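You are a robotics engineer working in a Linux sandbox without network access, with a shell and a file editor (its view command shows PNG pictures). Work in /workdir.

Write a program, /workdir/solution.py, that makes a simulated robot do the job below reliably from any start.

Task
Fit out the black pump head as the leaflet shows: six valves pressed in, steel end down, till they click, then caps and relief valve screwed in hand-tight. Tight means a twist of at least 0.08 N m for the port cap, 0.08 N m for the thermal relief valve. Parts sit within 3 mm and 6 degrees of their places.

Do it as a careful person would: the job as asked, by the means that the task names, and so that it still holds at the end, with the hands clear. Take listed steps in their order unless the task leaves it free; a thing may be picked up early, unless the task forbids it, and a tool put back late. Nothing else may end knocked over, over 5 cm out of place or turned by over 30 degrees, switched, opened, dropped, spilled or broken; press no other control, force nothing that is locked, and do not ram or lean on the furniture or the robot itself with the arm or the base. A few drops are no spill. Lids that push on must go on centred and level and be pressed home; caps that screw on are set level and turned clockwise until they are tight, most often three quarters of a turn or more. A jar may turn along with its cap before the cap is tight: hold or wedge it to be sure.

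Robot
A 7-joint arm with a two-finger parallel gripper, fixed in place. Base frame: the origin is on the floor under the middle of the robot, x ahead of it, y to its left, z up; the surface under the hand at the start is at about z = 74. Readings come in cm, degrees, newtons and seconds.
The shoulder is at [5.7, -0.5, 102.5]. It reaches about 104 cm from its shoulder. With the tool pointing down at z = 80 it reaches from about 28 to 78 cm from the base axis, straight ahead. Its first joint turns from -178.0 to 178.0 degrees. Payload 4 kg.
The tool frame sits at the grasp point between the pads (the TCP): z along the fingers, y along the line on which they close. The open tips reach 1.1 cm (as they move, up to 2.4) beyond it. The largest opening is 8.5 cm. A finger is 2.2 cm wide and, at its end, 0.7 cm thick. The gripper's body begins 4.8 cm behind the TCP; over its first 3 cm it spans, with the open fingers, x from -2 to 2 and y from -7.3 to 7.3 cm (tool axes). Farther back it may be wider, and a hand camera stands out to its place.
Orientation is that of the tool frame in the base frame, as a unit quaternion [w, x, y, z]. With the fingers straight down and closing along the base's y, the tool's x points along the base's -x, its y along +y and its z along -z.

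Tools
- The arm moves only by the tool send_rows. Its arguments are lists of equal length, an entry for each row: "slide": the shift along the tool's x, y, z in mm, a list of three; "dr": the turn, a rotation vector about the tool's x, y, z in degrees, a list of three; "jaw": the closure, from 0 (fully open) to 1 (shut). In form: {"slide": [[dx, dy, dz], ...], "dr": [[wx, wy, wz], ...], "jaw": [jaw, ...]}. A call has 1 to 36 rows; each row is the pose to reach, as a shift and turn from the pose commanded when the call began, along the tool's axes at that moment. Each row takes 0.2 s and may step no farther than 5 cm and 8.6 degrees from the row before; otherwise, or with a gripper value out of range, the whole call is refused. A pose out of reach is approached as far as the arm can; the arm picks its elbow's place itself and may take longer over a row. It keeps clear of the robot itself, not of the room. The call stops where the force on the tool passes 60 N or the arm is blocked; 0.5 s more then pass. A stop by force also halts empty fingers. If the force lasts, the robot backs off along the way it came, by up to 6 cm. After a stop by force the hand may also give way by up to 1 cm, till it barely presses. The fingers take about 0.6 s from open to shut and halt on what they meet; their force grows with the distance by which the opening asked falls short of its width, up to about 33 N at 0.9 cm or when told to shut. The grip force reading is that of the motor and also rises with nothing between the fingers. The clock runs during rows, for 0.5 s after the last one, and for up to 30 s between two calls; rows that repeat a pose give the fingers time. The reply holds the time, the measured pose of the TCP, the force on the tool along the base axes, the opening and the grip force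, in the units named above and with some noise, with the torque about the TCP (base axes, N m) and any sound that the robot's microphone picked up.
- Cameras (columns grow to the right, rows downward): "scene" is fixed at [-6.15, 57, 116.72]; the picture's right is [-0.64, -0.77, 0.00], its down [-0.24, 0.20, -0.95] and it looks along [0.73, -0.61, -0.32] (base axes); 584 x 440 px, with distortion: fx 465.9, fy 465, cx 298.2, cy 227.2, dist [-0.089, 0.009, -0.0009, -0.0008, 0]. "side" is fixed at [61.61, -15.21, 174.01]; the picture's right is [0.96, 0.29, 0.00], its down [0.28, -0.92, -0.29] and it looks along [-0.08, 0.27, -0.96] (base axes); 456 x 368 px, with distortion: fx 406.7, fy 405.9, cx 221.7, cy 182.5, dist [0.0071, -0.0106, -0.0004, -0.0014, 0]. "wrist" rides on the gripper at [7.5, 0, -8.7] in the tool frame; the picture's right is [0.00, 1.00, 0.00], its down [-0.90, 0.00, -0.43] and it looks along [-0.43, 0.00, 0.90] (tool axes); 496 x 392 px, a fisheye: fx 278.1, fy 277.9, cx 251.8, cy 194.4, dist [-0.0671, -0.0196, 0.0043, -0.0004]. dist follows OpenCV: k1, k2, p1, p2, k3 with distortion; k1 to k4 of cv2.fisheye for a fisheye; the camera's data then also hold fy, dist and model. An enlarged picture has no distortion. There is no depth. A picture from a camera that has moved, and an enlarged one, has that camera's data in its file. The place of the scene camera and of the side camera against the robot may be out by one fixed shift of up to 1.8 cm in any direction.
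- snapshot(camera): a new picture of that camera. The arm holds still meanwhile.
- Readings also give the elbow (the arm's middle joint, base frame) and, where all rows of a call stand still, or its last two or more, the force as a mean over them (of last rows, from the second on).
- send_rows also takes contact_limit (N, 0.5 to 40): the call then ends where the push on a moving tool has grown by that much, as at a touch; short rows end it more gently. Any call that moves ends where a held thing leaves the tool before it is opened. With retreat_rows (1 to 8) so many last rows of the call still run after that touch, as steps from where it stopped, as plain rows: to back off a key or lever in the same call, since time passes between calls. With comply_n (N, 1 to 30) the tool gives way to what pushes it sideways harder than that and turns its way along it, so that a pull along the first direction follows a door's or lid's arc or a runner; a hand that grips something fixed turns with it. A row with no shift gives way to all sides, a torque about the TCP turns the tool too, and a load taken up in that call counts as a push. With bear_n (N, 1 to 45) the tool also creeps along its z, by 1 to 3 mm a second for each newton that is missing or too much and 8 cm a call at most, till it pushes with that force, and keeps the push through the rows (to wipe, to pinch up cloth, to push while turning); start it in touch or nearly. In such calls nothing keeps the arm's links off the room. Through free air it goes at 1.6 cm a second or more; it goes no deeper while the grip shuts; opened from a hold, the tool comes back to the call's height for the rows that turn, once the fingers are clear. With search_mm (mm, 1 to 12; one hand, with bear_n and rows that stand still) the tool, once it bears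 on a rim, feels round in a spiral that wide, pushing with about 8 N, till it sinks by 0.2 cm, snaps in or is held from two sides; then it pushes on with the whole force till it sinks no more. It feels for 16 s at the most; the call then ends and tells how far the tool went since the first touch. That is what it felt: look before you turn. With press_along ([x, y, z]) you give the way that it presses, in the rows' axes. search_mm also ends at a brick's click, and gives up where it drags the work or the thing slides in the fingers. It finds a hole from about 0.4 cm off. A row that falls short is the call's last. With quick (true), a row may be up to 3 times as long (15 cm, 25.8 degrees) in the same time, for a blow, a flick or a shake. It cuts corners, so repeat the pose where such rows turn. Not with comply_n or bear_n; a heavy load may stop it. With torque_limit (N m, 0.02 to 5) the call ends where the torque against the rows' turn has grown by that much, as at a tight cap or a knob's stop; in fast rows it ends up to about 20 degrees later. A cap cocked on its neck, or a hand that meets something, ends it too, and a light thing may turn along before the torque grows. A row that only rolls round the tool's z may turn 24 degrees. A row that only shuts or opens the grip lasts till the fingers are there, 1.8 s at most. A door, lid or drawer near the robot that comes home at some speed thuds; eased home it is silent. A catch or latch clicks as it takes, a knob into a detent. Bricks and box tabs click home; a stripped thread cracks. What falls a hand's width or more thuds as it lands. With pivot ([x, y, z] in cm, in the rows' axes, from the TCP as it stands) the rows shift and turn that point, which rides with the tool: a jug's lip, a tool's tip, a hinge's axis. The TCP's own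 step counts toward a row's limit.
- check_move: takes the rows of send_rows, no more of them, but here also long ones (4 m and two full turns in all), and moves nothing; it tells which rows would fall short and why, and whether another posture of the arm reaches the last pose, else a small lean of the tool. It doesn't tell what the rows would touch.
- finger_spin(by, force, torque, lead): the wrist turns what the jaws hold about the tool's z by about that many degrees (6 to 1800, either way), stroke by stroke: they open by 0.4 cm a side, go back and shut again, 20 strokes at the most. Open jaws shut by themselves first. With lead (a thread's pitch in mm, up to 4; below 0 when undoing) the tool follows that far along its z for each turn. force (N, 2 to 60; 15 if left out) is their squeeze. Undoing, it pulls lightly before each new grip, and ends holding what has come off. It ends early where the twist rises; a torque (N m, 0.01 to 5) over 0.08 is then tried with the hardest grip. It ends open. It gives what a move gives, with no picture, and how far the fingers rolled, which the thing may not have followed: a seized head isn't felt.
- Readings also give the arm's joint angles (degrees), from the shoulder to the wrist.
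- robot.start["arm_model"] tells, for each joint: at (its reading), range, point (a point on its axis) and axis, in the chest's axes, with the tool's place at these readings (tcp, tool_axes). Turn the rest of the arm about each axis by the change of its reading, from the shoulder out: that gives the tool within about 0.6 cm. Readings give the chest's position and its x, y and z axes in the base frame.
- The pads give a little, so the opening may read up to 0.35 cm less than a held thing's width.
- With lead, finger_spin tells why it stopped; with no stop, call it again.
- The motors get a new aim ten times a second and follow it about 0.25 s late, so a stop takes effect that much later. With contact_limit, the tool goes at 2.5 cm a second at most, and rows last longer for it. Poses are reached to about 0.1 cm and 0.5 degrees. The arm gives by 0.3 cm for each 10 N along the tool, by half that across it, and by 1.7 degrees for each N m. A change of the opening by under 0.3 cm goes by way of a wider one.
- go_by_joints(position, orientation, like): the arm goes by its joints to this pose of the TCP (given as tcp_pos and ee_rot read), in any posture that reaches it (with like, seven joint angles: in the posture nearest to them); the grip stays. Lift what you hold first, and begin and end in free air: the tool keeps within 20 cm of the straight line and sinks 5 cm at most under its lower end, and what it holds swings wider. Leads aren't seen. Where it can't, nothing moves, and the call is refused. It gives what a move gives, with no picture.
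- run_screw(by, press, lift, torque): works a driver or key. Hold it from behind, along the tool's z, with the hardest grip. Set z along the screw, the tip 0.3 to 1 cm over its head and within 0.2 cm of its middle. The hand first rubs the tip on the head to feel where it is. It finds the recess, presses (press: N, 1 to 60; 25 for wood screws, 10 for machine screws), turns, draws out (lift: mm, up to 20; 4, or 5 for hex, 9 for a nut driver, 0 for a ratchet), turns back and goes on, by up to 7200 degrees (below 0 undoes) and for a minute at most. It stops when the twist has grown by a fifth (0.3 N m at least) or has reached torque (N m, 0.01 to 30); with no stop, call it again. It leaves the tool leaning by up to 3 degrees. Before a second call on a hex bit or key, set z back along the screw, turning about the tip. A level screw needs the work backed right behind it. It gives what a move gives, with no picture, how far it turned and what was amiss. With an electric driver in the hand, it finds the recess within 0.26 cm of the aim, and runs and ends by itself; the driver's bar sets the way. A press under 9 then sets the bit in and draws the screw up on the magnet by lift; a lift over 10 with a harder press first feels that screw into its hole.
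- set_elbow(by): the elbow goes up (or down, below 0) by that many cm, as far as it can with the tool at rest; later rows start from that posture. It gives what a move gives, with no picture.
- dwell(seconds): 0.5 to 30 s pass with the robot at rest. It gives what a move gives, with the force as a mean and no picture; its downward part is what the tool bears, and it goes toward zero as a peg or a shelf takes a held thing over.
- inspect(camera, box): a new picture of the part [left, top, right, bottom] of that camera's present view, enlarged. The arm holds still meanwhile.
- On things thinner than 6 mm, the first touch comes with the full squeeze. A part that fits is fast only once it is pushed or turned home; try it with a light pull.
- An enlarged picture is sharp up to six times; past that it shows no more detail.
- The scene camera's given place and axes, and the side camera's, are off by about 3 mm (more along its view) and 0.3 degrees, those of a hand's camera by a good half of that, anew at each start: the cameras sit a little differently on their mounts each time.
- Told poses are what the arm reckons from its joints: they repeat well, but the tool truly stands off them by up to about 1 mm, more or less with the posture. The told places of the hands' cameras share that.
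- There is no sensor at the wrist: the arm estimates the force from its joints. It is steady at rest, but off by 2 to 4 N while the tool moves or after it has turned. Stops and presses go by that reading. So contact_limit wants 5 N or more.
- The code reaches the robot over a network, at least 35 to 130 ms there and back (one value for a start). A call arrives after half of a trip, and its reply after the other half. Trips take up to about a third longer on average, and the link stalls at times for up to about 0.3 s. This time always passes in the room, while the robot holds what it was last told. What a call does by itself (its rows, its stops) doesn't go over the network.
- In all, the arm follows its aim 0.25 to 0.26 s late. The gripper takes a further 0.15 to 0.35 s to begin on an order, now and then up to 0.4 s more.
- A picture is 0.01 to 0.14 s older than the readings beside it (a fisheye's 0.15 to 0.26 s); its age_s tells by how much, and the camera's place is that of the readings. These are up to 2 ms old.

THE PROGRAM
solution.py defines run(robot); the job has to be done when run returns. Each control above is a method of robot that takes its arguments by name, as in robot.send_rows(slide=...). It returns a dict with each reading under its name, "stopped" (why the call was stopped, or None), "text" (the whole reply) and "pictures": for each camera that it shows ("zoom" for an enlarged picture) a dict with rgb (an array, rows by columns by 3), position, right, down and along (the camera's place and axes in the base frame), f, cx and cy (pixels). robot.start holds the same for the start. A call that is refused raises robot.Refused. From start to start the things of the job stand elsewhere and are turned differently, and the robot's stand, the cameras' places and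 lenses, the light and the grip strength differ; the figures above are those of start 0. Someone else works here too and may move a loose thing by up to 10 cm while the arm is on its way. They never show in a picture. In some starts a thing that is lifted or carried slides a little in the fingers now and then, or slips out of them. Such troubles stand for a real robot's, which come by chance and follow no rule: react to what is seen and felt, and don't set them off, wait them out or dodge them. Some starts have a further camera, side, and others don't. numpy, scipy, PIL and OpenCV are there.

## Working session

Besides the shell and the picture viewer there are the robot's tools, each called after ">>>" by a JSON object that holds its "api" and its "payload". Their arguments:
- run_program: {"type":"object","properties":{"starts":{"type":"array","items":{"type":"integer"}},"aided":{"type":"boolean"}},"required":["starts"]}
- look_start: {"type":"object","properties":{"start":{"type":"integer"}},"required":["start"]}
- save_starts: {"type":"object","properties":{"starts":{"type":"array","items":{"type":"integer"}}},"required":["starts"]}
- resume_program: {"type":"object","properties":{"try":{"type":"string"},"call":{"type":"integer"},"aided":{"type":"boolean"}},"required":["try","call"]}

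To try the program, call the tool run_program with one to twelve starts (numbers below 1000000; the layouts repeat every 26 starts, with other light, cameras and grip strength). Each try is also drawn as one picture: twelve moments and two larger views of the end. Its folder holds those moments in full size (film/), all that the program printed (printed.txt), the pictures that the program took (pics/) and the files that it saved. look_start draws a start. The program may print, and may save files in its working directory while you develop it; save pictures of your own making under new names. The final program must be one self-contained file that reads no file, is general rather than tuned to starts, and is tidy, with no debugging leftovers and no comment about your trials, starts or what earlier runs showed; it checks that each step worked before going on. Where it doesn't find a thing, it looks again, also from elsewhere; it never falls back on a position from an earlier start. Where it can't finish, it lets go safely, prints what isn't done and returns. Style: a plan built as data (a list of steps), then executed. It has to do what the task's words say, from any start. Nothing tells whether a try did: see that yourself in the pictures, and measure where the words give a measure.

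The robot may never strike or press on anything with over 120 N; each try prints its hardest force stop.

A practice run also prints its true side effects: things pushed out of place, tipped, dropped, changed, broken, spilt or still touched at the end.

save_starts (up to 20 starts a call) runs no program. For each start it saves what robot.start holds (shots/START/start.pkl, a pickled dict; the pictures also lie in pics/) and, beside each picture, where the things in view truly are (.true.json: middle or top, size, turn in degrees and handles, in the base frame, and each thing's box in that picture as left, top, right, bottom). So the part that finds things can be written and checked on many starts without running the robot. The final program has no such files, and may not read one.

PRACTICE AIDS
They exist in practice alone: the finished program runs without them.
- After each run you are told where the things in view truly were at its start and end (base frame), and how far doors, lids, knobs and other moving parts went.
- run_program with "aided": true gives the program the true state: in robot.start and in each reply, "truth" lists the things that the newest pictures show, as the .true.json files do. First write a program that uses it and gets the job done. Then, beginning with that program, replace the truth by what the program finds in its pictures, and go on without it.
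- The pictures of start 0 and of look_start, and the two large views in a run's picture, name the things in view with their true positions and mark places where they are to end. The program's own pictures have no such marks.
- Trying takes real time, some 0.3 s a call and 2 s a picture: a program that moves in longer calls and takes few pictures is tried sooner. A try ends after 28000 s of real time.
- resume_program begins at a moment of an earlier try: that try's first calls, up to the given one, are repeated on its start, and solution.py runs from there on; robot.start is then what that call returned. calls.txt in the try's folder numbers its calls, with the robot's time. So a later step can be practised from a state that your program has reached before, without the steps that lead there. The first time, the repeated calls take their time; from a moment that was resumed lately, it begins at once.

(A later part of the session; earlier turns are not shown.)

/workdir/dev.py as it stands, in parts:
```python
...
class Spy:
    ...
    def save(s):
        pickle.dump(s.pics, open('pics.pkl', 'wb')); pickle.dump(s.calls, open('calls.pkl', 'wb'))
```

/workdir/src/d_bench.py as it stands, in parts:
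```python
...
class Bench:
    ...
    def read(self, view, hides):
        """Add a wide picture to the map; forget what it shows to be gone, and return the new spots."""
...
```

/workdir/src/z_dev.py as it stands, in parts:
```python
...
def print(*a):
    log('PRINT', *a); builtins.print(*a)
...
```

View /tmp/m2.png

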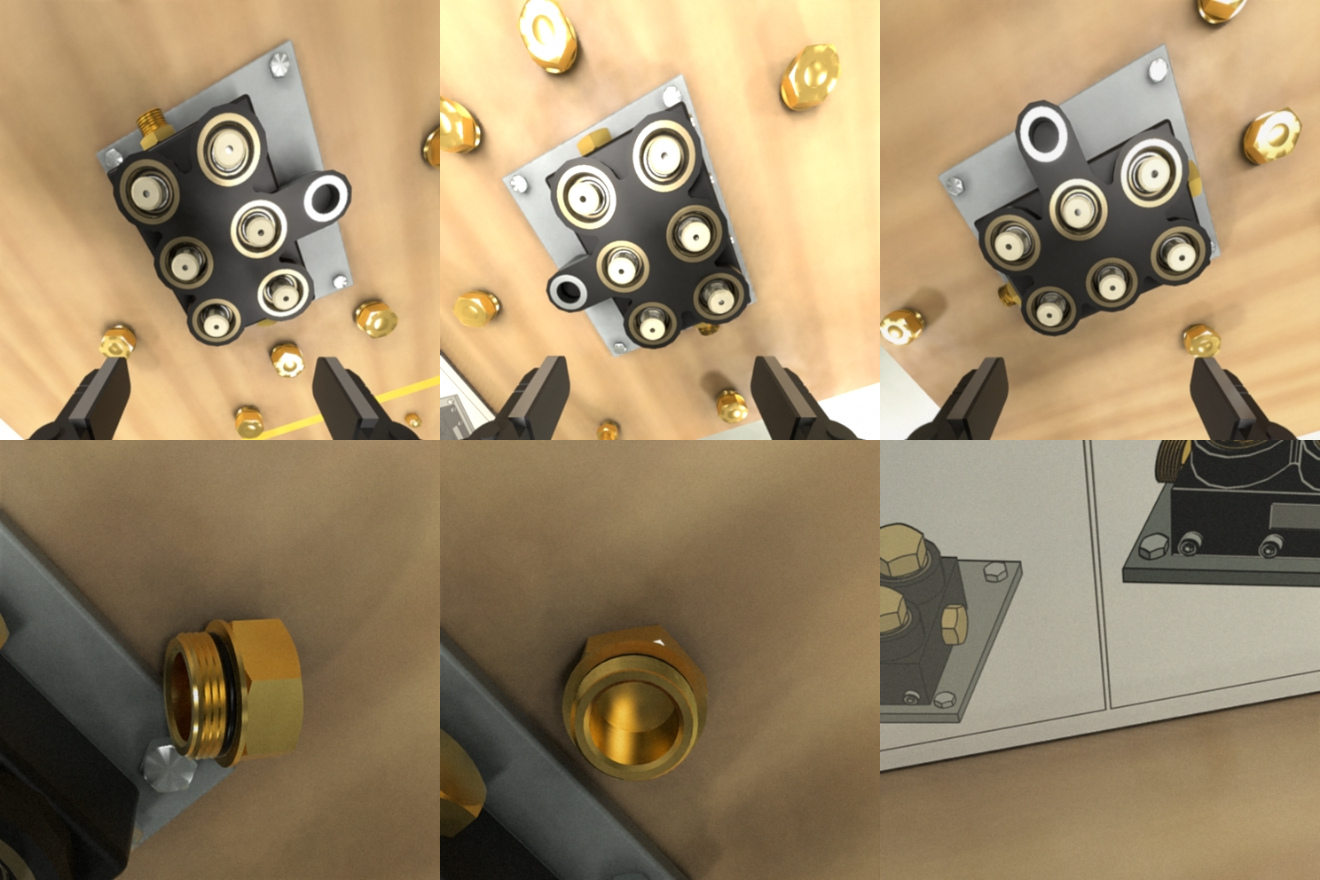

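>>> {"api": "run_program", "payload": {"starts": [104,105,31417,52003,120011,271829,404041,577216,693148,861803]}}

```text
start 104: the program ran to its end; ended at 1123 s after 368 calls; force stops 0; side effects: none; picture: runs/022_start104/film.png
truly, at the start (base frame, cm): check valve middle [42.0, 6.2, 75.2], turned -104.0 degrees; check valve middle [52.0, 28.7, 75.2], turned -118.0 degrees; check valve middle [56.6, 1.4, 75.2], turned -36.0 degrees; check valve middle [68.8, 34.4, 75.2], turned -63.0 degrees; check valve middle [50.2, 10.6, 75.2], turned -26.0 degrees; check valve middle [47.5, 17.9, 75.2], turned -148.0 degrees; port cap middle [76.2, 0.9, 75.1], turned -146.0 degrees; port cap middle [80.5, 8.7, 75.1], turned 46.0 degrees; port cap middle [49.1, 2.8, 75.1], turned 102.0 degrees; port cap middle [72.3, 26.8, 75.1], turned -104.0 degrees; port cap middle [63.3, -0.7, 75.1], turned -97.0 degrees; port cap middle [82.3, 17.9, 75.1], turned 27.0 degrees; thermal relief valve middle [49.9, 22.8, 76.1], turned -172.0 degrees
truly, at the end (base frame, cm): check valve middle [63.6, 9.0, 79.5], turned -113.0 degrees; check valve middle [57.1, 15.5, 79.5], turned -150.0 degrees; check valve middle [63.9, 15.8, 79.5], turned -38.0 degrees; check valve middle [60.3, 12.2, 79.5], turned -92.0 degrees; check valve middle [60.6, 19.0, 79.5], turned -41.0 degrees; check valve middle [67.1, 12.5, 79.5], turned 161.0 degrees; port cap middle [57.1, 15.5, 80.1], turned -149.0 degrees; port cap middle [67.1, 12.5, 80.1], turned 30.0 degrees; port cap middle [63.9, 15.8, 80.1], turned 90.0 degrees; port cap middle [63.6, 9.0, 80.1], turned -150.0 degrees; port cap middle [60.6, 19.0, 80.1], turned -90.0 degrees; port cap middle [60.3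, 12.2, 80.1], turned 30.0 degrees; thermal relief valve middle [66.8, 18.7, 81.1], turned 141.0 degrees; valve leaflet middle [88.0, 34.4, 87.3], turned -47.0 degrees; ceramic plunger middle [85.5, -1.8, 75.5], turned 140.0 degrees; plunger nut middle [90.0, 2.2, 74.6], turned 140.0 degrees
truly, parts that move: light switch rocker turns from -7 (shut) to 7 (open) degrees: 7 at the start, 7 to 7 on the way, 7 at the end
port cap at port 2: the part is not where it was; trying again
All parts are fitted.

start 105: the program ran to its end; ended at 1294 s after 452 calls; force stops 0; side effects: none; picture: runs/022_start105/film.png
truly, at the start (base frame, cm): check valve middle [75.1, 34.2, 75.2], turned -138.0 degrees; check valve middle [39.0, 26.7, 75.2], turned -15.0 degrees; check valve middle [42.7, 20.2, 75.2], turned 80.0 degrees; check valve middle [65.1, 41.9, 75.2], turned 0.0 degrees; check valve middle [47.6, 32.6, 75.2], turned 89.0 degrees; check valve middle [62.8, 45.9, 75.2], turned -146.0 degrees; port cap middle [58.5, 4.1, 75.1], turned 55.0 degrees; port cap middle [46.9, 23.3, 75.1], turned 113.0 degrees; port cap middle [57.7, 48.0, 75.1], turned -51.0 degrees; port cap middle [61.7, 13.7, 75.1], turned 104.0 degrees; port cap middle [73.5, 13.4, 75.1], turned 141.0 degrees; port cap middle [54.6, 11.5, 75.1], turned -84.0 degrees; thermal relief valve middle [49.9, 38.4, 76.1], turned 79.0 degrees
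truly, at the end (base frame, cm): check valve middle [63.9, 29.9, 79.5], turned -164.0 degrees; check valve middle [63.6, 23.1, 79.5], turned -52.0 degrees; check valve middle [60.3, 26.4, 79.5], turned 49.0 degrees; check valve middle [60.6, 33.2, 79.5], turned -54.0 degrees; check valve middle [67.1, 26.7, 79.5], turned 49.0 degrees; check valve middle [57.1, 29.6, 79.5], turned 175.0 degrees; port cap middle [63.6, 23.1, 80.1], turned 30.0 degrees; port cap middle [63.9, 29.9, 80.1], turned 31.0 degrees; port cap middle [60.3, 26.4, 80.1], turned -90.0 degrees; port cap middle [60.6, 33.2, 80.1], turned 90.0 degrees; port cap middle [57.1, 29.6, 80.1], turned 150.0 degrees; port cap middle [67.1, 26.7, 80.1], turned -90.0 degrees; thermal relief valve middle [66.8, 32.9, 81.1], turned 39.0 degrees; valve leaflet middle [88.4, 51.1, 87.3], turned -33.0 degrees; ceramic plunger middle [85.5, 12.4, 75.5], turned 140.0 degrees; plunger nut middle [90.0, 16.3, 74.6], turned 140.0 degrees
port cap at port 2: the part slipped out of the fingers; trying again
port cap at port 2: the part slipped out of the fingers; trying again
All parts are fitted.

start 31417: the program ran to its end; ended at 1100 s after 327 calls; force stops 0; side effects: none; picture: runs/022_start31417/film.png
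truly, at the start (base frame, cm): check valve middle [49.2, -16.6, 75.2], turned -144.0 degrees; check valve middle [50.4, -25.1, 75.2], turned 70.0 degrees; check valve middle [42.9, -24.5, 75.2], turned -167.0 degrees; check valve middle [71.4, -7.3, 75.2], turned 81.0 degrees; check valve middle [53.6, 3.6, 75.2], turned -109.0 degrees; check valve middle [48.6, -3.3, 75.2], turned 153.0 degrees; port cap middle [61.8, -27.9, 75.1], turned -144.0 degrees; port cap middle [73.9, -22.9, 75.1], turned 70.0 degrees; port cap middle [77.1, -9.3, 75.1], turned -11.0 degrees; port cap middle [35.8, -16.6, 75.1], turned 17.0 degrees; port cap middle [68.2, -31.5, 75.1], turned 153.0 degrees; port cap middle [43.1, -29.2, 75.1], turned -94.0 degrees; thermal relief valve middle [53.2, -2.0, 76.1], turned 36.0 degrees; oil seal middle [57.5, -42.1, 74.4], turned 95.0 degrees; ceramic plunger middle [64.2, -41.7, 75.5], turned 95.0 degrees; oil seal middle [57.5, -47.9, 74.4], turned 138.0 degrees
truly, at the end (base frame, cm): check valve middle [61.3, -9.4, 79.5], turned -168.0 degrees; check valve middle [61.3, -14.0, 79.5], turned 34.0 degrees; check valve middle [56.3, -18.6, 79.5], turned -158.0 degrees; check valve middle [61.3, -18.6, 79.5], turned 41.0 degrees; check valve middle [56.3, -14.0, 79.5], turned -157.0 degrees; check valve middle [56.3, -9.4, 79.5], turned 114.0 degrees; port cap middle [61.3, -9.4, 80.1], turned -135.0 degrees; port cap middle [61.3, -14.0, 80.1], turned 46.0 degrees; port cap middle [61.3, -18.6, 80.1], turned -75.0 degrees; port cap middle [56.3, -18.6, 80.1], turned -14.0 degrees; port cap middle [56.3, -9.4, 80.1], turned 165.0 degrees; port cap middle [56.3, -14.0, 80.1], turned -74.0 degrees; thermal relief valve middle [65.5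, -14.0, 81.1], turned 16.0 degrees; valve leaflet middle [92.7, -22.4, 87.3], turned -88.0 degrees; ceramic plunger middle [64.2, -41.7, 75.5], turned 95.0 degrees; plunger nut middle [70.2, -42.1, 74.6], turned 95.0 degrees
All parts are fitted.

start 52003: the program ran to its end; ended at 1089 s after 326 calls; force stops 0; side effects: none; picture: runs/022_start52003/film.png
truly, at the start (base frame, cm): check valve middle [51.0, -1.5, 75.2], turned -155.0 degrees; check valve middle [40.5, -16.1, 75.2], turned -1.0 degrees; check valve middle [41.2, -7.3, 75.2], turned 162.0 degrees; check valve middle [65.6, -7.1, 75.2], turned 12.0 degrees; check valve middle [65.2, -1.2, 75.2], turned -45.0 degrees; check valve middle [44.8, -18.2, 75.2], turned 164.0 degrees; port cap middle [42.4, -29.6, 75.1], turned -27.0 degrees; port cap middle [67.0, -33.7, 75.1], turned 132.0 degrees; port cap middle [70.2, -11.8, 75.1], turned 28.0 degrees; port cap middle [49.5, -32.3, 75.1], turned -22.0 degrees; port cap middle [47.6, -42.8, 75.1], turned -106.0 degrees; port cap middle [67.7, -27.6, 75.1], turned 0.0 degrees; thermal relief valve middle [56.7, -1.3, 76.1], turned -54.0 degrees; oil seal middle [52.5, -47.1, 74.4], turned 95.0 degrees; oil seal middle [52.5, -52.9, 74.4], turned 138.0 degrees; ceramic plunger middle [59.2, -46.7, 75.5], turned 95.0 degrees
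truly, at the end (base frame, cm): check valve middle [51.3, -19.0, 79.5], turned 161.0 degrees; check valve middle [56.3, -19.0, 79.5], turned -22.0 degrees; check valve middle [51.3, -14.4, 79.5], turned 127.0 degrees; check valve middle [56.3, -23.6, 79.5], turned -27.0 degrees; check valve middle [51.3, -23.6, 79.5], turned -89.0 degrees; check valve middle [56.3, -14.4, 79.5], turned 145.0 degrees; port cap middle [56.3, -19.0, 80.1], turned -14.0 degrees; port cap middle [51.3, -19.0, 80.1], turned 106.0 degrees; port cap middle [51.3, -14.4, 80.1], turned -14.0 degrees; port cap middle [56.3, -14.4, 80.1], turned -15.0 degrees; port cap middle [51.3, -23.6, 80.1], turned -134.0 degrees; port cap middle [56.3, -23.6, 80.1], turned -15.0 degrees; thermal relief valve middle [60.5, -19.0, 81.1], turned -95.0 degrees; valve leaflet middle [85.4, -24.4, 87.3], turned -85.0 degrees; ceramic plunger middle [59.2, -46.7, 75.5], turned 95.0 degrees; plunger nut middle [65.2, -47.1, 74.6], turned 95.0 degrees
truly, parts that move: light switch rocker turns from -7 (shut) to 7 (open) degrees: 7 at the start, 7 to 7 on the way, 7 at the end
All parts are fitted.

start 120011: the program ran to its end; ended at 1112 s after 323 calls; force stops 0; side effects: none; picture: runs/022_start120011/film.png
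truly, at the start (base frame, cm): check valve middle [45.2, 38.1, 75.2], turned 115.0 degrees; check valve middle [37.4, 18.6, 75.2], turned 146.0 degrees; check valve middle [58.2, 41.2, 75.2], turned 126.0 degrees; check valve middle [50.1, 33.5, 75.2], turned 106.0 degrees; check valve middle [57.6, 11.1, 75.2], turned 147.0 degrees; check valve middle [45.1, 23.5, 75.2], turned 158.0 degrees; port cap middle [81.4, 17.0, 75.1], turned 104.0 degrees; port cap middle [74.0, 18.8, 75.1], turned 136.0 degrees; port cap middle [50.7, 39.7, 75.1], turned 176.0 degrees; port cap middle [50.0, 11.4, 75.1], turned -4.0 degrees; port cap middle [67.9, 10.8, 75.1], turned -7.0 degrees; port cap middle [67.1, 39.1, 75.1], turned -158.0 degrees; thermal relief valve middle [34.1, 27.4, 76.1], turned -132.0 degrees; oil seal middle [77.5, 3.8, 74.4], turned 140.0 degrees
truly, at the end (base frame, cm): check valve middle [56.8, 22.8, 79.5], turned 72.0 degrees; check valve middle [60.0, 19.6, 79.5], turned 114.0 degrees; check valve middle [53.5, 26.1, 79.5], turned 87.0 degrees; check valve middle [57.1, 29.6, 79.5], turned 130.0 degrees; check valve middle [63.6, 23.1, 79.5], turned 135.0 degrees; check valve middle [60.3, 26.4, 79.5], turned 127.0 degrees; port cap middle [60.0, 19.6, 80.1], turned 91.0 degrees; port cap middle [60.3, 26.4, 80.1], turned 91.0 degrees; port cap middle [56.8, 22.8, 80.1], turned 150.0 degrees; port cap middle [57.1, 29.6, 80.1], turned -29.0 degrees; port cap middle [63.6, 23.1, 80.1], turned -30.0 degrees; port cap middle [53.5, 26.1, 80.1], turned 151.0 degrees; thermal relief valve middle [63.3, 29.3, 81.1], turned -177.0 degrees; valve leaflet middle [81.6, 47.2, 87.3], turned -50.0 degrees; ceramic plunger middle [82.0, 8.8, 75.5], turned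 140.0 degrees; plunger nut middle [86.5, 12.8, 74.6], turned 140.0 degrees
All parts are fitted.

start 271829: the program ran to its end; ended at 1111 s after 332 calls; force stops 0; side effects: none; picture: runs/022_start271829/film.png
truly, at the start (base frame, cm): check valve middle [78.0, -18.2, 75.2], turned -96.0 degrees; check valve middle [47.8, -9.0, 75.2], turned -132.0 degrees; check valve middle [63.1, -31.9, 75.2], turned -11.0 degrees; check valve middle [69.2, -6.5, 75.2], turned 63.0 degrees; check valve middle [71.0, -11.7, 75.2], turned 89.0 degrees; check valve middle [75.9, -23.8, 75.2], turned 128.0 degrees; port cap middle [39.3, -9.9, 75.1], turned 91.0 degrees; port cap middle [73.4, -19.1, 75.1], turned 108.0 degrees; port cap middle [40.9, -27.1, 75.1], turned -126.0 degrees; port cap middle [59.0, -36.6, 75.1], turned -31.0 degrees; port cap middle [62.2, -1.4, 75.1], turned -46.0 degrees; port cap middle [65.3, -41.4, 75.1], turned 65.0 degrees; thermal relief valve middle [50.5, -4.2, 76.1], turned 26.0 degrees
truly, at the end (base frame, cm): check valve middle [56.3, -23.6, 79.5], turned -125.0 degrees; check valve middle [61.3, -23.6, 79.5], turned -164.0 degrees; check valve middle [61.3, -14.4, 79.5], turned -28.0 degrees; check valve middle [56.3, -14.4, 79.5], turned 25.0 degrees; check valve middle [61.3, -19.0, 79.5], turned 56.0 degrees; check valve middle [56.3, -19.0, 79.5], turned 101.0 degrees; port cap middle [56.3, -19.0, 80.1], turned 46.0 degrees; port cap middle [61.3, -14.4, 80.1], turned 106.0 degrees; port cap middle [56.3, -14.4, 80.1], turned -134.0 degrees; port cap middle [61.3, -19.0, 80.1], turned -14.0 degrees; port cap middle [61.3, -23.6, 80.1], turned -74.0 degrees; port cap middle [56.3, -23.6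, 80.1], turned 46.0 degrees; thermal relief valve middle [65.5, -19.0, 81.1], turned -12.0 degrees; valve leaflet middle [93.3, -21.8, 87.3], turned -96.0 degrees; ceramic plunger middle [64.2, -46.7, 75.5], turned 95.0 degrees; plunger nut middle [70.2, -47.1, 74.6], turned 95.0 degrees
All parts are fitted.

start 404041: the program ran to its end; ended at 1410 s after 509 calls; force stops 0; side effects: none; picture: runs/022_start404041/film.png
truly, at the start (base frame, cm): check valve middle [75.1, 34.2, 75.2], turned -138.0 degrees; check valve middle [39.0, 26.7, 75.2], turned -15.0 degrees; check valve middle [42.7, 20.2, 75.2], turned 80.0 degrees; check valve middle [65.1, 41.9, 75.2], turned 0.0 degrees; check valve middle [47.6, 32.6, 75.2], turned 89.0 degrees; check valve middle [62.8, 45.9, 75.2], turned -146.0 degrees; port cap middle [58.5, 4.1, 75.1], turned 55.0 degrees; port cap middle [46.9, 23.3, 75.1], turned 113.0 degrees; port cap middle [57.7, 48.0, 75.1], turned -51.0 degrees; port cap middle [61.7, 13.7, 75.1], turned 104.0 degrees; port cap middle [73.5, 13.4, 75.1], turned 141.0 degrees; port cap middle [54.6, 11.5, 75.1], turned -84.0 degrees; thermal relief valve middle [49.9, 38.4, 76.1], turned 79.0 degrees; oil seal middle [81.0, 7.4, 74.4], turned 140.0 degrees; ceramic plunger middle [85.5, 12.4, 75.5], turned 140.0 degrees; oil seal middle [85.1, 3.3, 74.4], turned -177.0 degrees
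truly, at the end (base frame, cm): check valve middle [63.9, 29.9, 79.5], turned -164.0 degrees; check valve middle [63.6, 23.1, 79.5], turned -52.0 degrees; check valve middle [60.6, 33.2, 79.5], turned -54.0 degrees; check valve middle [67.1, 26.7, 79.5], turned 50.0 degrees; check valve middle [57.1, 29.6, 79.5], turned 174.0 degrees; port cap middle [63.6, 23.1, 80.1], turned 31.0 degrees; port cap middle [63.9, 29.9, 80.1], turned 90.0 degrees; port cap middle [60.3, 26.4, 80.1], turned -29.0 degrees; port cap middle [60.6, 33.2, 80.1], turned 91.0 degrees; port cap middle [57.1, 29.6, 80.1], turned 151.0 degrees; port cap middle [67.1, 26.7, 80.1], turned -89.0 degrees; thermal relief valve middle [66.8, 32.9, 81.1], turned 40.0 degrees; valve leaflet middle [88.4, 51.1, 87.3], turned -33.0 degrees; ceramic plunger middle [85.5, 12.4, 75.5], turned 140.0 degrees; plunger nut middle [90.0, 16.3, 74.6], turned 140.0 degrees; oil seal middle [81.0, 7.4, 74.4], turned 140.0 degrees
port cap at port 5: the part slipped out of the fingers; trying again
port cap at port 5: the part slipped out of the fingers; trying again
port cap at port 5: the fingers shut on nothing; trying again
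All parts are fitted.

start 577216: the program ran to its end; ended at 1066 s after 331 calls; force stops 0; side effects: none; picture: runs/022_start577216/film.png
truly, at the start (base frame, cm): check valve middle [54.3, -3.0, 75.2], turned -165.0 degrees; check valve middle [53.8, 22.7, 75.2], turned -69.0 degrees; check valve middle [54.5, -10.6, 75.2], turned -95.0 degrees; check valve middle [46.5, 4.4, 75.2], turned 95.0 degrees; check valve middle [71.7, 16.1, 75.2], turned -62.0 degrees; check valve middle [60.7, 20.4, 75.2], turned 45.0 degrees; port cap middle [64.4, -10.8, 75.1], turned -124.0 degrees; port cap middle [53.5, 17.2, 75.1], turned -41.0 degrees; port cap middle [73.8, 9.4, 75.1], turned 135.0 degrees; port cap middle [75.6, -7.3, 75.1], turned 98.0 degrees; port cap middle [47.4, -11.4, 75.1], turned -23.0 degrees; port cap middle [78.1, 16.1, 75.1], turned -89.0 degrees; thermal relief valve middle [43.5, 20.8, 76.1], turned 79.0 degrees; valve leaflet middle [62.2, 38.1, 87.3], turned -6.0 degrees; light switch rocker middle [47.0, 53.5, 119.3], turned to 7.0 degrees (shut -7.0, open 7.0)
truly, at the end (base frame, cm): check valve middle [54.4, 6.3, 79.5], turned -27.0 degrees; check valve middle [63.6, 1.3, 79.5], turned -51.0 degrees; check valve middle [63.6, 6.3, 79.5], turned -36.0 degrees; check valve middle [59.0, 6.3, 79.5], turned 134.0 degrees; check valve middle [59.0, 1.3, 79.5], turned -30.0 degrees; check valve middle [54.4, 1.3, 79.5], turned 69.0 degrees; port cap middle [59.0, 6.3, 80.1], turned -45.0 degrees; port cap middle [54.4, 6.3, 80.1], turned 16.0 degrees; port cap middle [63.6, 6.3, 80.1], turned -165.0 degrees; port cap middle [59.0, 1.3, 80.1], turned 135.0 degrees; port cap middle [54.4, 1.3, 80.1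], turned 15.0 degrees; port cap middle [63.6, 1.3, 80.1], turned -45.0 degrees; thermal relief valve middle [59.0, 10.5, 81.1], turned 97.0 degrees; valve leaflet middle [62.2, 38.1, 87.3], turned -6.0 degrees; ceramic plunger middle [86.7, 9.2, 75.5], turned -175.0 degrees; plunger nut middle [87.1, 15.2, 74.6], turned -175.0 degrees
truly, parts that move: light switch rocker turns from -7 (shut) to 7 (open) degrees: 7 at the start, 7 to 7 on the way, 7 at the end
All parts are fitted.

start 693148: the program ran to its end; ended at 1125 s after 365 calls; force stops 0; side effects: none; picture: runs/022_start693148/film.png
truly, at the start (base frame, cm): check valve middle [69.1, -5.2, 75.2], turned 18.0 degrees; check valve middle [46.1, -17.6, 75.2], turned -56.0 degrees; check valve middle [57.0, -36.7, 75.2], turned -107.0 degrees; check valve middle [62.8, -4.3, 75.2], turned 85.0 degrees; check valve middle [70.2, 1.5, 75.2], turned -50.0 degrees; check valve middle [72.2, -10.6, 75.2], turned 95.0 degrees; port cap middle [40.7, -41.9, 75.1], turned -172.0 degrees; port cap middle [62.0, -36.0, 75.1], turned -4.0 degrees; port cap middle [67.8, -33.3, 75.1], turned -92.0 degrees; port cap middle [73.6, -15.9, 75.1], turned -63.0 degrees; port cap middle [48.8, -31.3, 75.1], turned -150.0 degrees; port cap middle [75.0, -23.5, 75.1], turned 166.0 degrees; thermal relief valve middle [40.6, -20.2, 76.1], turned 28.0 degrees
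truly, at the end (base frame, cm): check valve middle [61.3, -23.6, 79.5], turned 47.0 degrees; check valve middle [56.3, -14.4, 79.5], turned -117.0 degrees; check valve middle [56.3, -19.0, 79.5], turned -8.0 degrees; check valve middle [56.3, -23.6, 79.5], turned -95.0 degrees; check valve middle [61.3, -19.0, 79.5], turned 60.0 degrees; port cap middle [56.3, -23.6, 80.1], turned 166.0 degrees; port cap middle [56.3, -19.0, 80.1], turned -14.0 degrees; port cap middle [56.3, -14.4, 80.1], turned -134.0 degrees; port cap middle [61.3, -14.4, 80.1], turned -74.0 degrees; port cap middle [61.3, -19.0, 80.1], turned -134.0 degrees; port cap middle [61.3, -23.6, 80.1], turned 166.0 degrees; thermal relief valve middle [65.5, -19.0, 81.1], turned 14.0 degrees; valve leaflet middle [91.3, -25.7, 87.3], turned -94.0 degrees; ceramic plunger middle [64.2, -46.7, 75.5], turned 95.0 degrees; plunger nut middle [70.2, -47.1, 74.6], turned 95.0 degrees; oil seal middle [57.5, -47.1, 74.4], turned 95.0 degrees
valve at port 2: the part is not where it was; trying again
All parts are fitted.

start 861803: the program ran to its end; ended at 1230 s after 409 calls; force stops 0; side effects: none; picture: runs/022_start861803/film.png
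truly, at the start (base frame, cm): check valve middle [36.5, -33.2, 75.2], turned 137.0 degrees; check valve middle [57.9, -11.3, 75.2], turned 36.0 degrees; check valve middle [51.3, -9.0, 75.2], turned -84.0 degrees; check valve middle [70.7, -8.9, 75.2], turned 146.0 degrees; check valve middle [59.3, -6.7, 75.2], turned -139.0 degrees; check valve middle [66.2, -3.1, 75.2], turned -21.0 degrees; port cap middle [68.7, -35.4, 75.1], turned 91.0 degrees; port cap middle [54.4, -40.0, 75.1], turned 106.0 degrees; port cap middle [61.8, -44.9, 75.1], turned 16.0 degrees; port cap middle [42.7, -31.7, 75.1], turned -168.0 degrees; port cap middle [41.8, -19.3, 75.1], turned 38.0 degrees; port cap middle [68.2, -45.7, 75.1], turned 46.0 degrees; thermal relief valve middle [45.6, -13.2, 76.1], turned 42.0 degrees
truly, at the end (base frame, cm): check valve middle [51.3, -19.4, 79.5], turned 139.0 degrees; check valve middle [56.3, -19.4, 79.5], turned -6.0 degrees; check valve middle [56.3, -24.0, 79.5], turned -118.0 degrees; check valve middle [51.3, -24.0, 79.5], turned 114.0 degrees; check valve middle [56.3, -28.6, 79.5], turned -178.0 degrees; check valve middle [51.3, -28.6, 79.5], turned -2.0 degrees; port cap middle [51.3, -19.4, 80.1], turned 106.0 degrees; port cap middle [56.3, -28.6, 80.1], turned 105.0 degrees; port cap middle [51.3, -24.0, 80.1], turned -15.0 degrees; port cap middle [56.3, -24.0, 80.1], turned 165.0 degrees; port cap middle [56.3, -19.4, 80.1], turned 45.0 degrees; port cap middle [51.3, -28.6, 80.1], turned 45.0 degrees; thermal relief valve middle [60.5, -24.0, 81.1], turned 15.0 degrees; valve leaflet middle [87.9, -27.5, 87.3], turned -83.0 degrees; ceramic plunger middle [59.2, -51.7, 75.5], turned 95.0 degrees; plunger nut middle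 [65.2, -52.1, 74.6], turned 95.0 degrees
thermal relief valve at port 7: the part is not where it was; trying again
All parts are fitted.
```

```bash
cd /workdir; cmp solution.py old/solution_020.py && echo same; for s in 404041 693148; do d=runs/022_start$s; ls $d; grep -n finger_spin $d/calls.txt | head -2; grep -nE "inspect|snapshot" $d/calls.txt | wc -l; ls $d/pics/*.png | grep -v 000_ | wc -l; done; head -5 runs/022_start404041/calls.txt
```

```text
same
calls.txt
film
film.png
pics
printed.txt
solution.py
175:175 290.0 s finger_spin
176:176 325.7 s finger_spin
154
154
calls.txt
film
film.png
pics
printed.txt
solution.py
214:214 319.7 s finger_spin
215:215 355.3 s finger_spin
103
103
1 10.4 s go_by_joints
2 14.0 s send_rows
3 14.0 s inspect
4 17.2 s send_rows
5 20.3 s send_rows
```

```bash
cd /workdir; cat > /tmp/chk.py <<'E'
import glob,re
from PIL import Image
rows=[]
for s in (404041,693148):
    d=f'runs/022_start{s}'
    L=open(d+'/calls.txt').read().splitlines()
    n=0
    for l in L:
        if 'finger_spin' in l: break
        if re.search('inspect|snapshot',l): n+=1
    P=[p for p in sorted(glob.glob(d+'/pics/*.png')) if '/000_' not in p]
    sel=P[n-5:n-2]
    print(s,n,sel)
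    rows.append([Image.open(p).convert('RGB') for p in sel])
W=max(sum(i.width for i in r) for r in rows);H=sum(max(i.height for i in r) for r in rows)
o=Image.new('RGB',(W,H));y=0
for r in rows:
    x=0
    for i in r:o.paste(i,(x,y));x+=i.width
    y+=max(i.height for i in r)
print(o.size);o.save('/tmp/chk.png')
E
python3 /tmp/chk.py; cat runs/022_start404041/printed.txt; echo ----; cat runs/022_start693148/printed.txt
```

```text
404041 62 ['runs/022_start404041/pics/184_zoom.png', 'runs/022_start404041/pics/187_zoom.png', 'runs/022_start404041/pics/189_zoom.png']
693148 88 ['runs/022_start693148/pics/225_zoom.png', 'runs/022_start693148/pics/229_zoom.png', 'runs/022_start693148/pics/231_zoom.png']
(1488, 992)
port cap at port 5: the part slipped out of the fingers; trying again
port cap at port 5: the part slipped out of the fingers; trying again
port cap at port 5: the fingers shut on nothing; trying again
All parts are fitted.
----
valve at port 2: the part is not where it was; trying again
All parts are fitted.
```

View /tmp/chk.png

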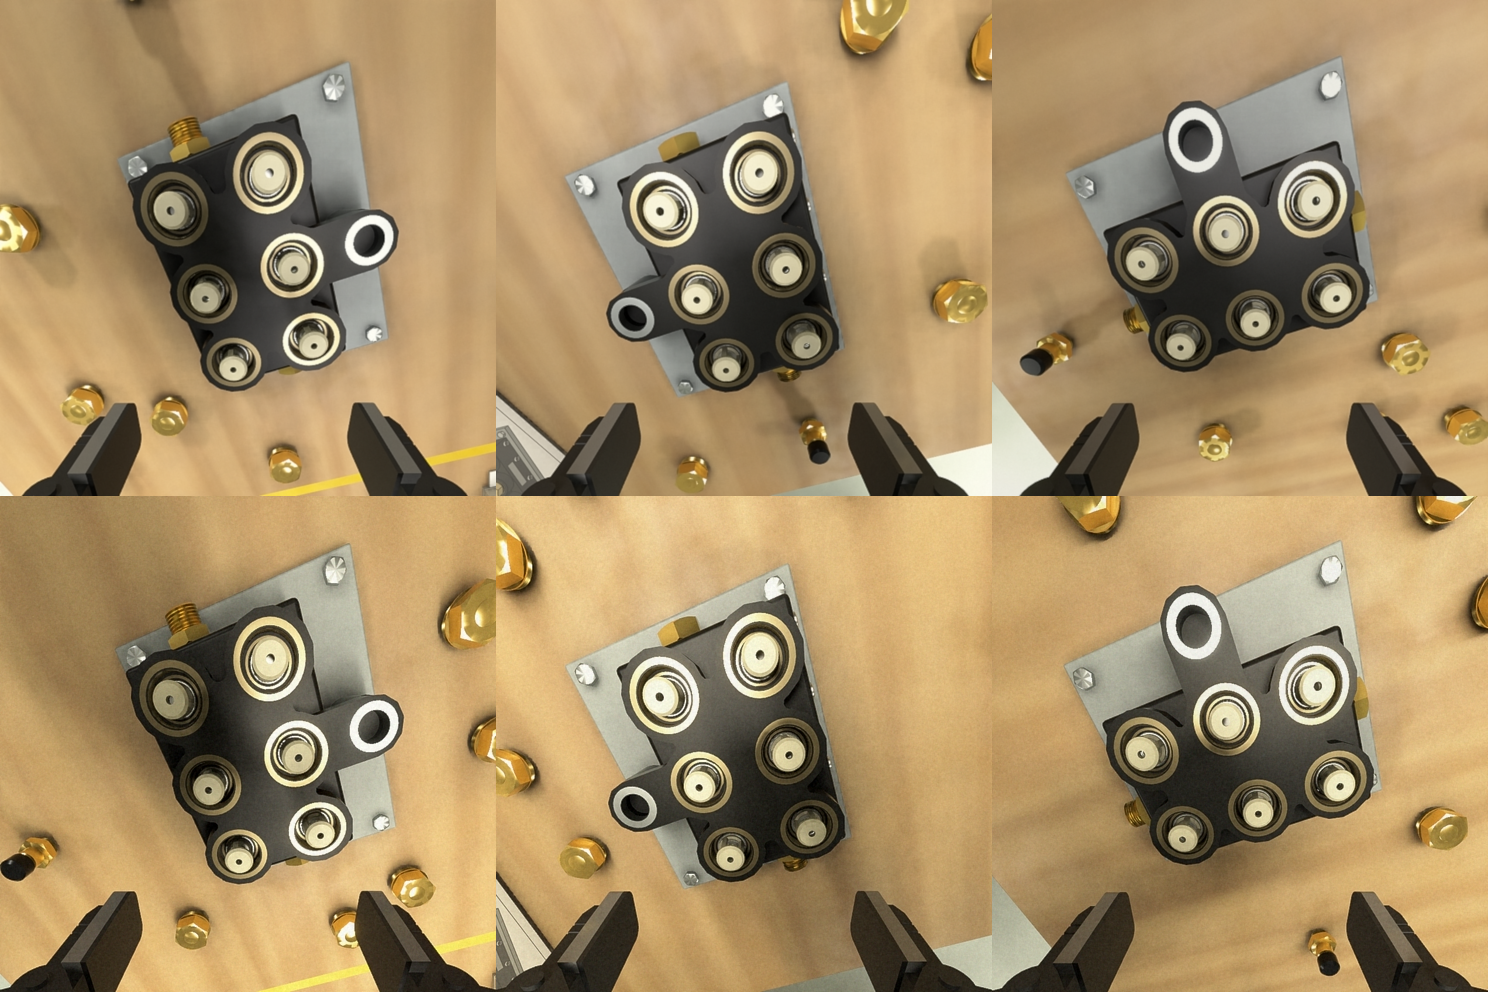

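```bash
cd /workdir; wc -l solution.py; python3 -m py_compile solution.py && echo compiles; grep -nE "open\(|imread|imwrite|pickle|truth|\.save\(|np\.load|DEBUG|TODO" solution.py; grep -nE "^(import|from) " solution.py; cmp solution.py runs/022_start861803/solution.py && echo "same as last tried"; grep -nE "torque" solution.py | head -20
```

```text
1174 solution.py
compiles
6:import re
7:from collections import namedtuple
8:from itertools import product
10:import cv2
11:import numpy as np
12:from scipy.fft import irfft2, next_fast_len, rfft2
13:from scipy.ndimage import distance_transform_edt, gaussian_filter1d, map_coordinates, maximum_filter
14:from scipy.optimize import least_squares, minimize
15:from scipy.spatial.transform import Rotation
same as last tried
509:            self.note(self.robot.finger_spin(by=1080 * way, force=20, torque=TIGHT, lead=1.5 * way))
516:        return float(twist[1]) >= TIGHT_ENOUGH if twist else 'rose to the torque' in why
```

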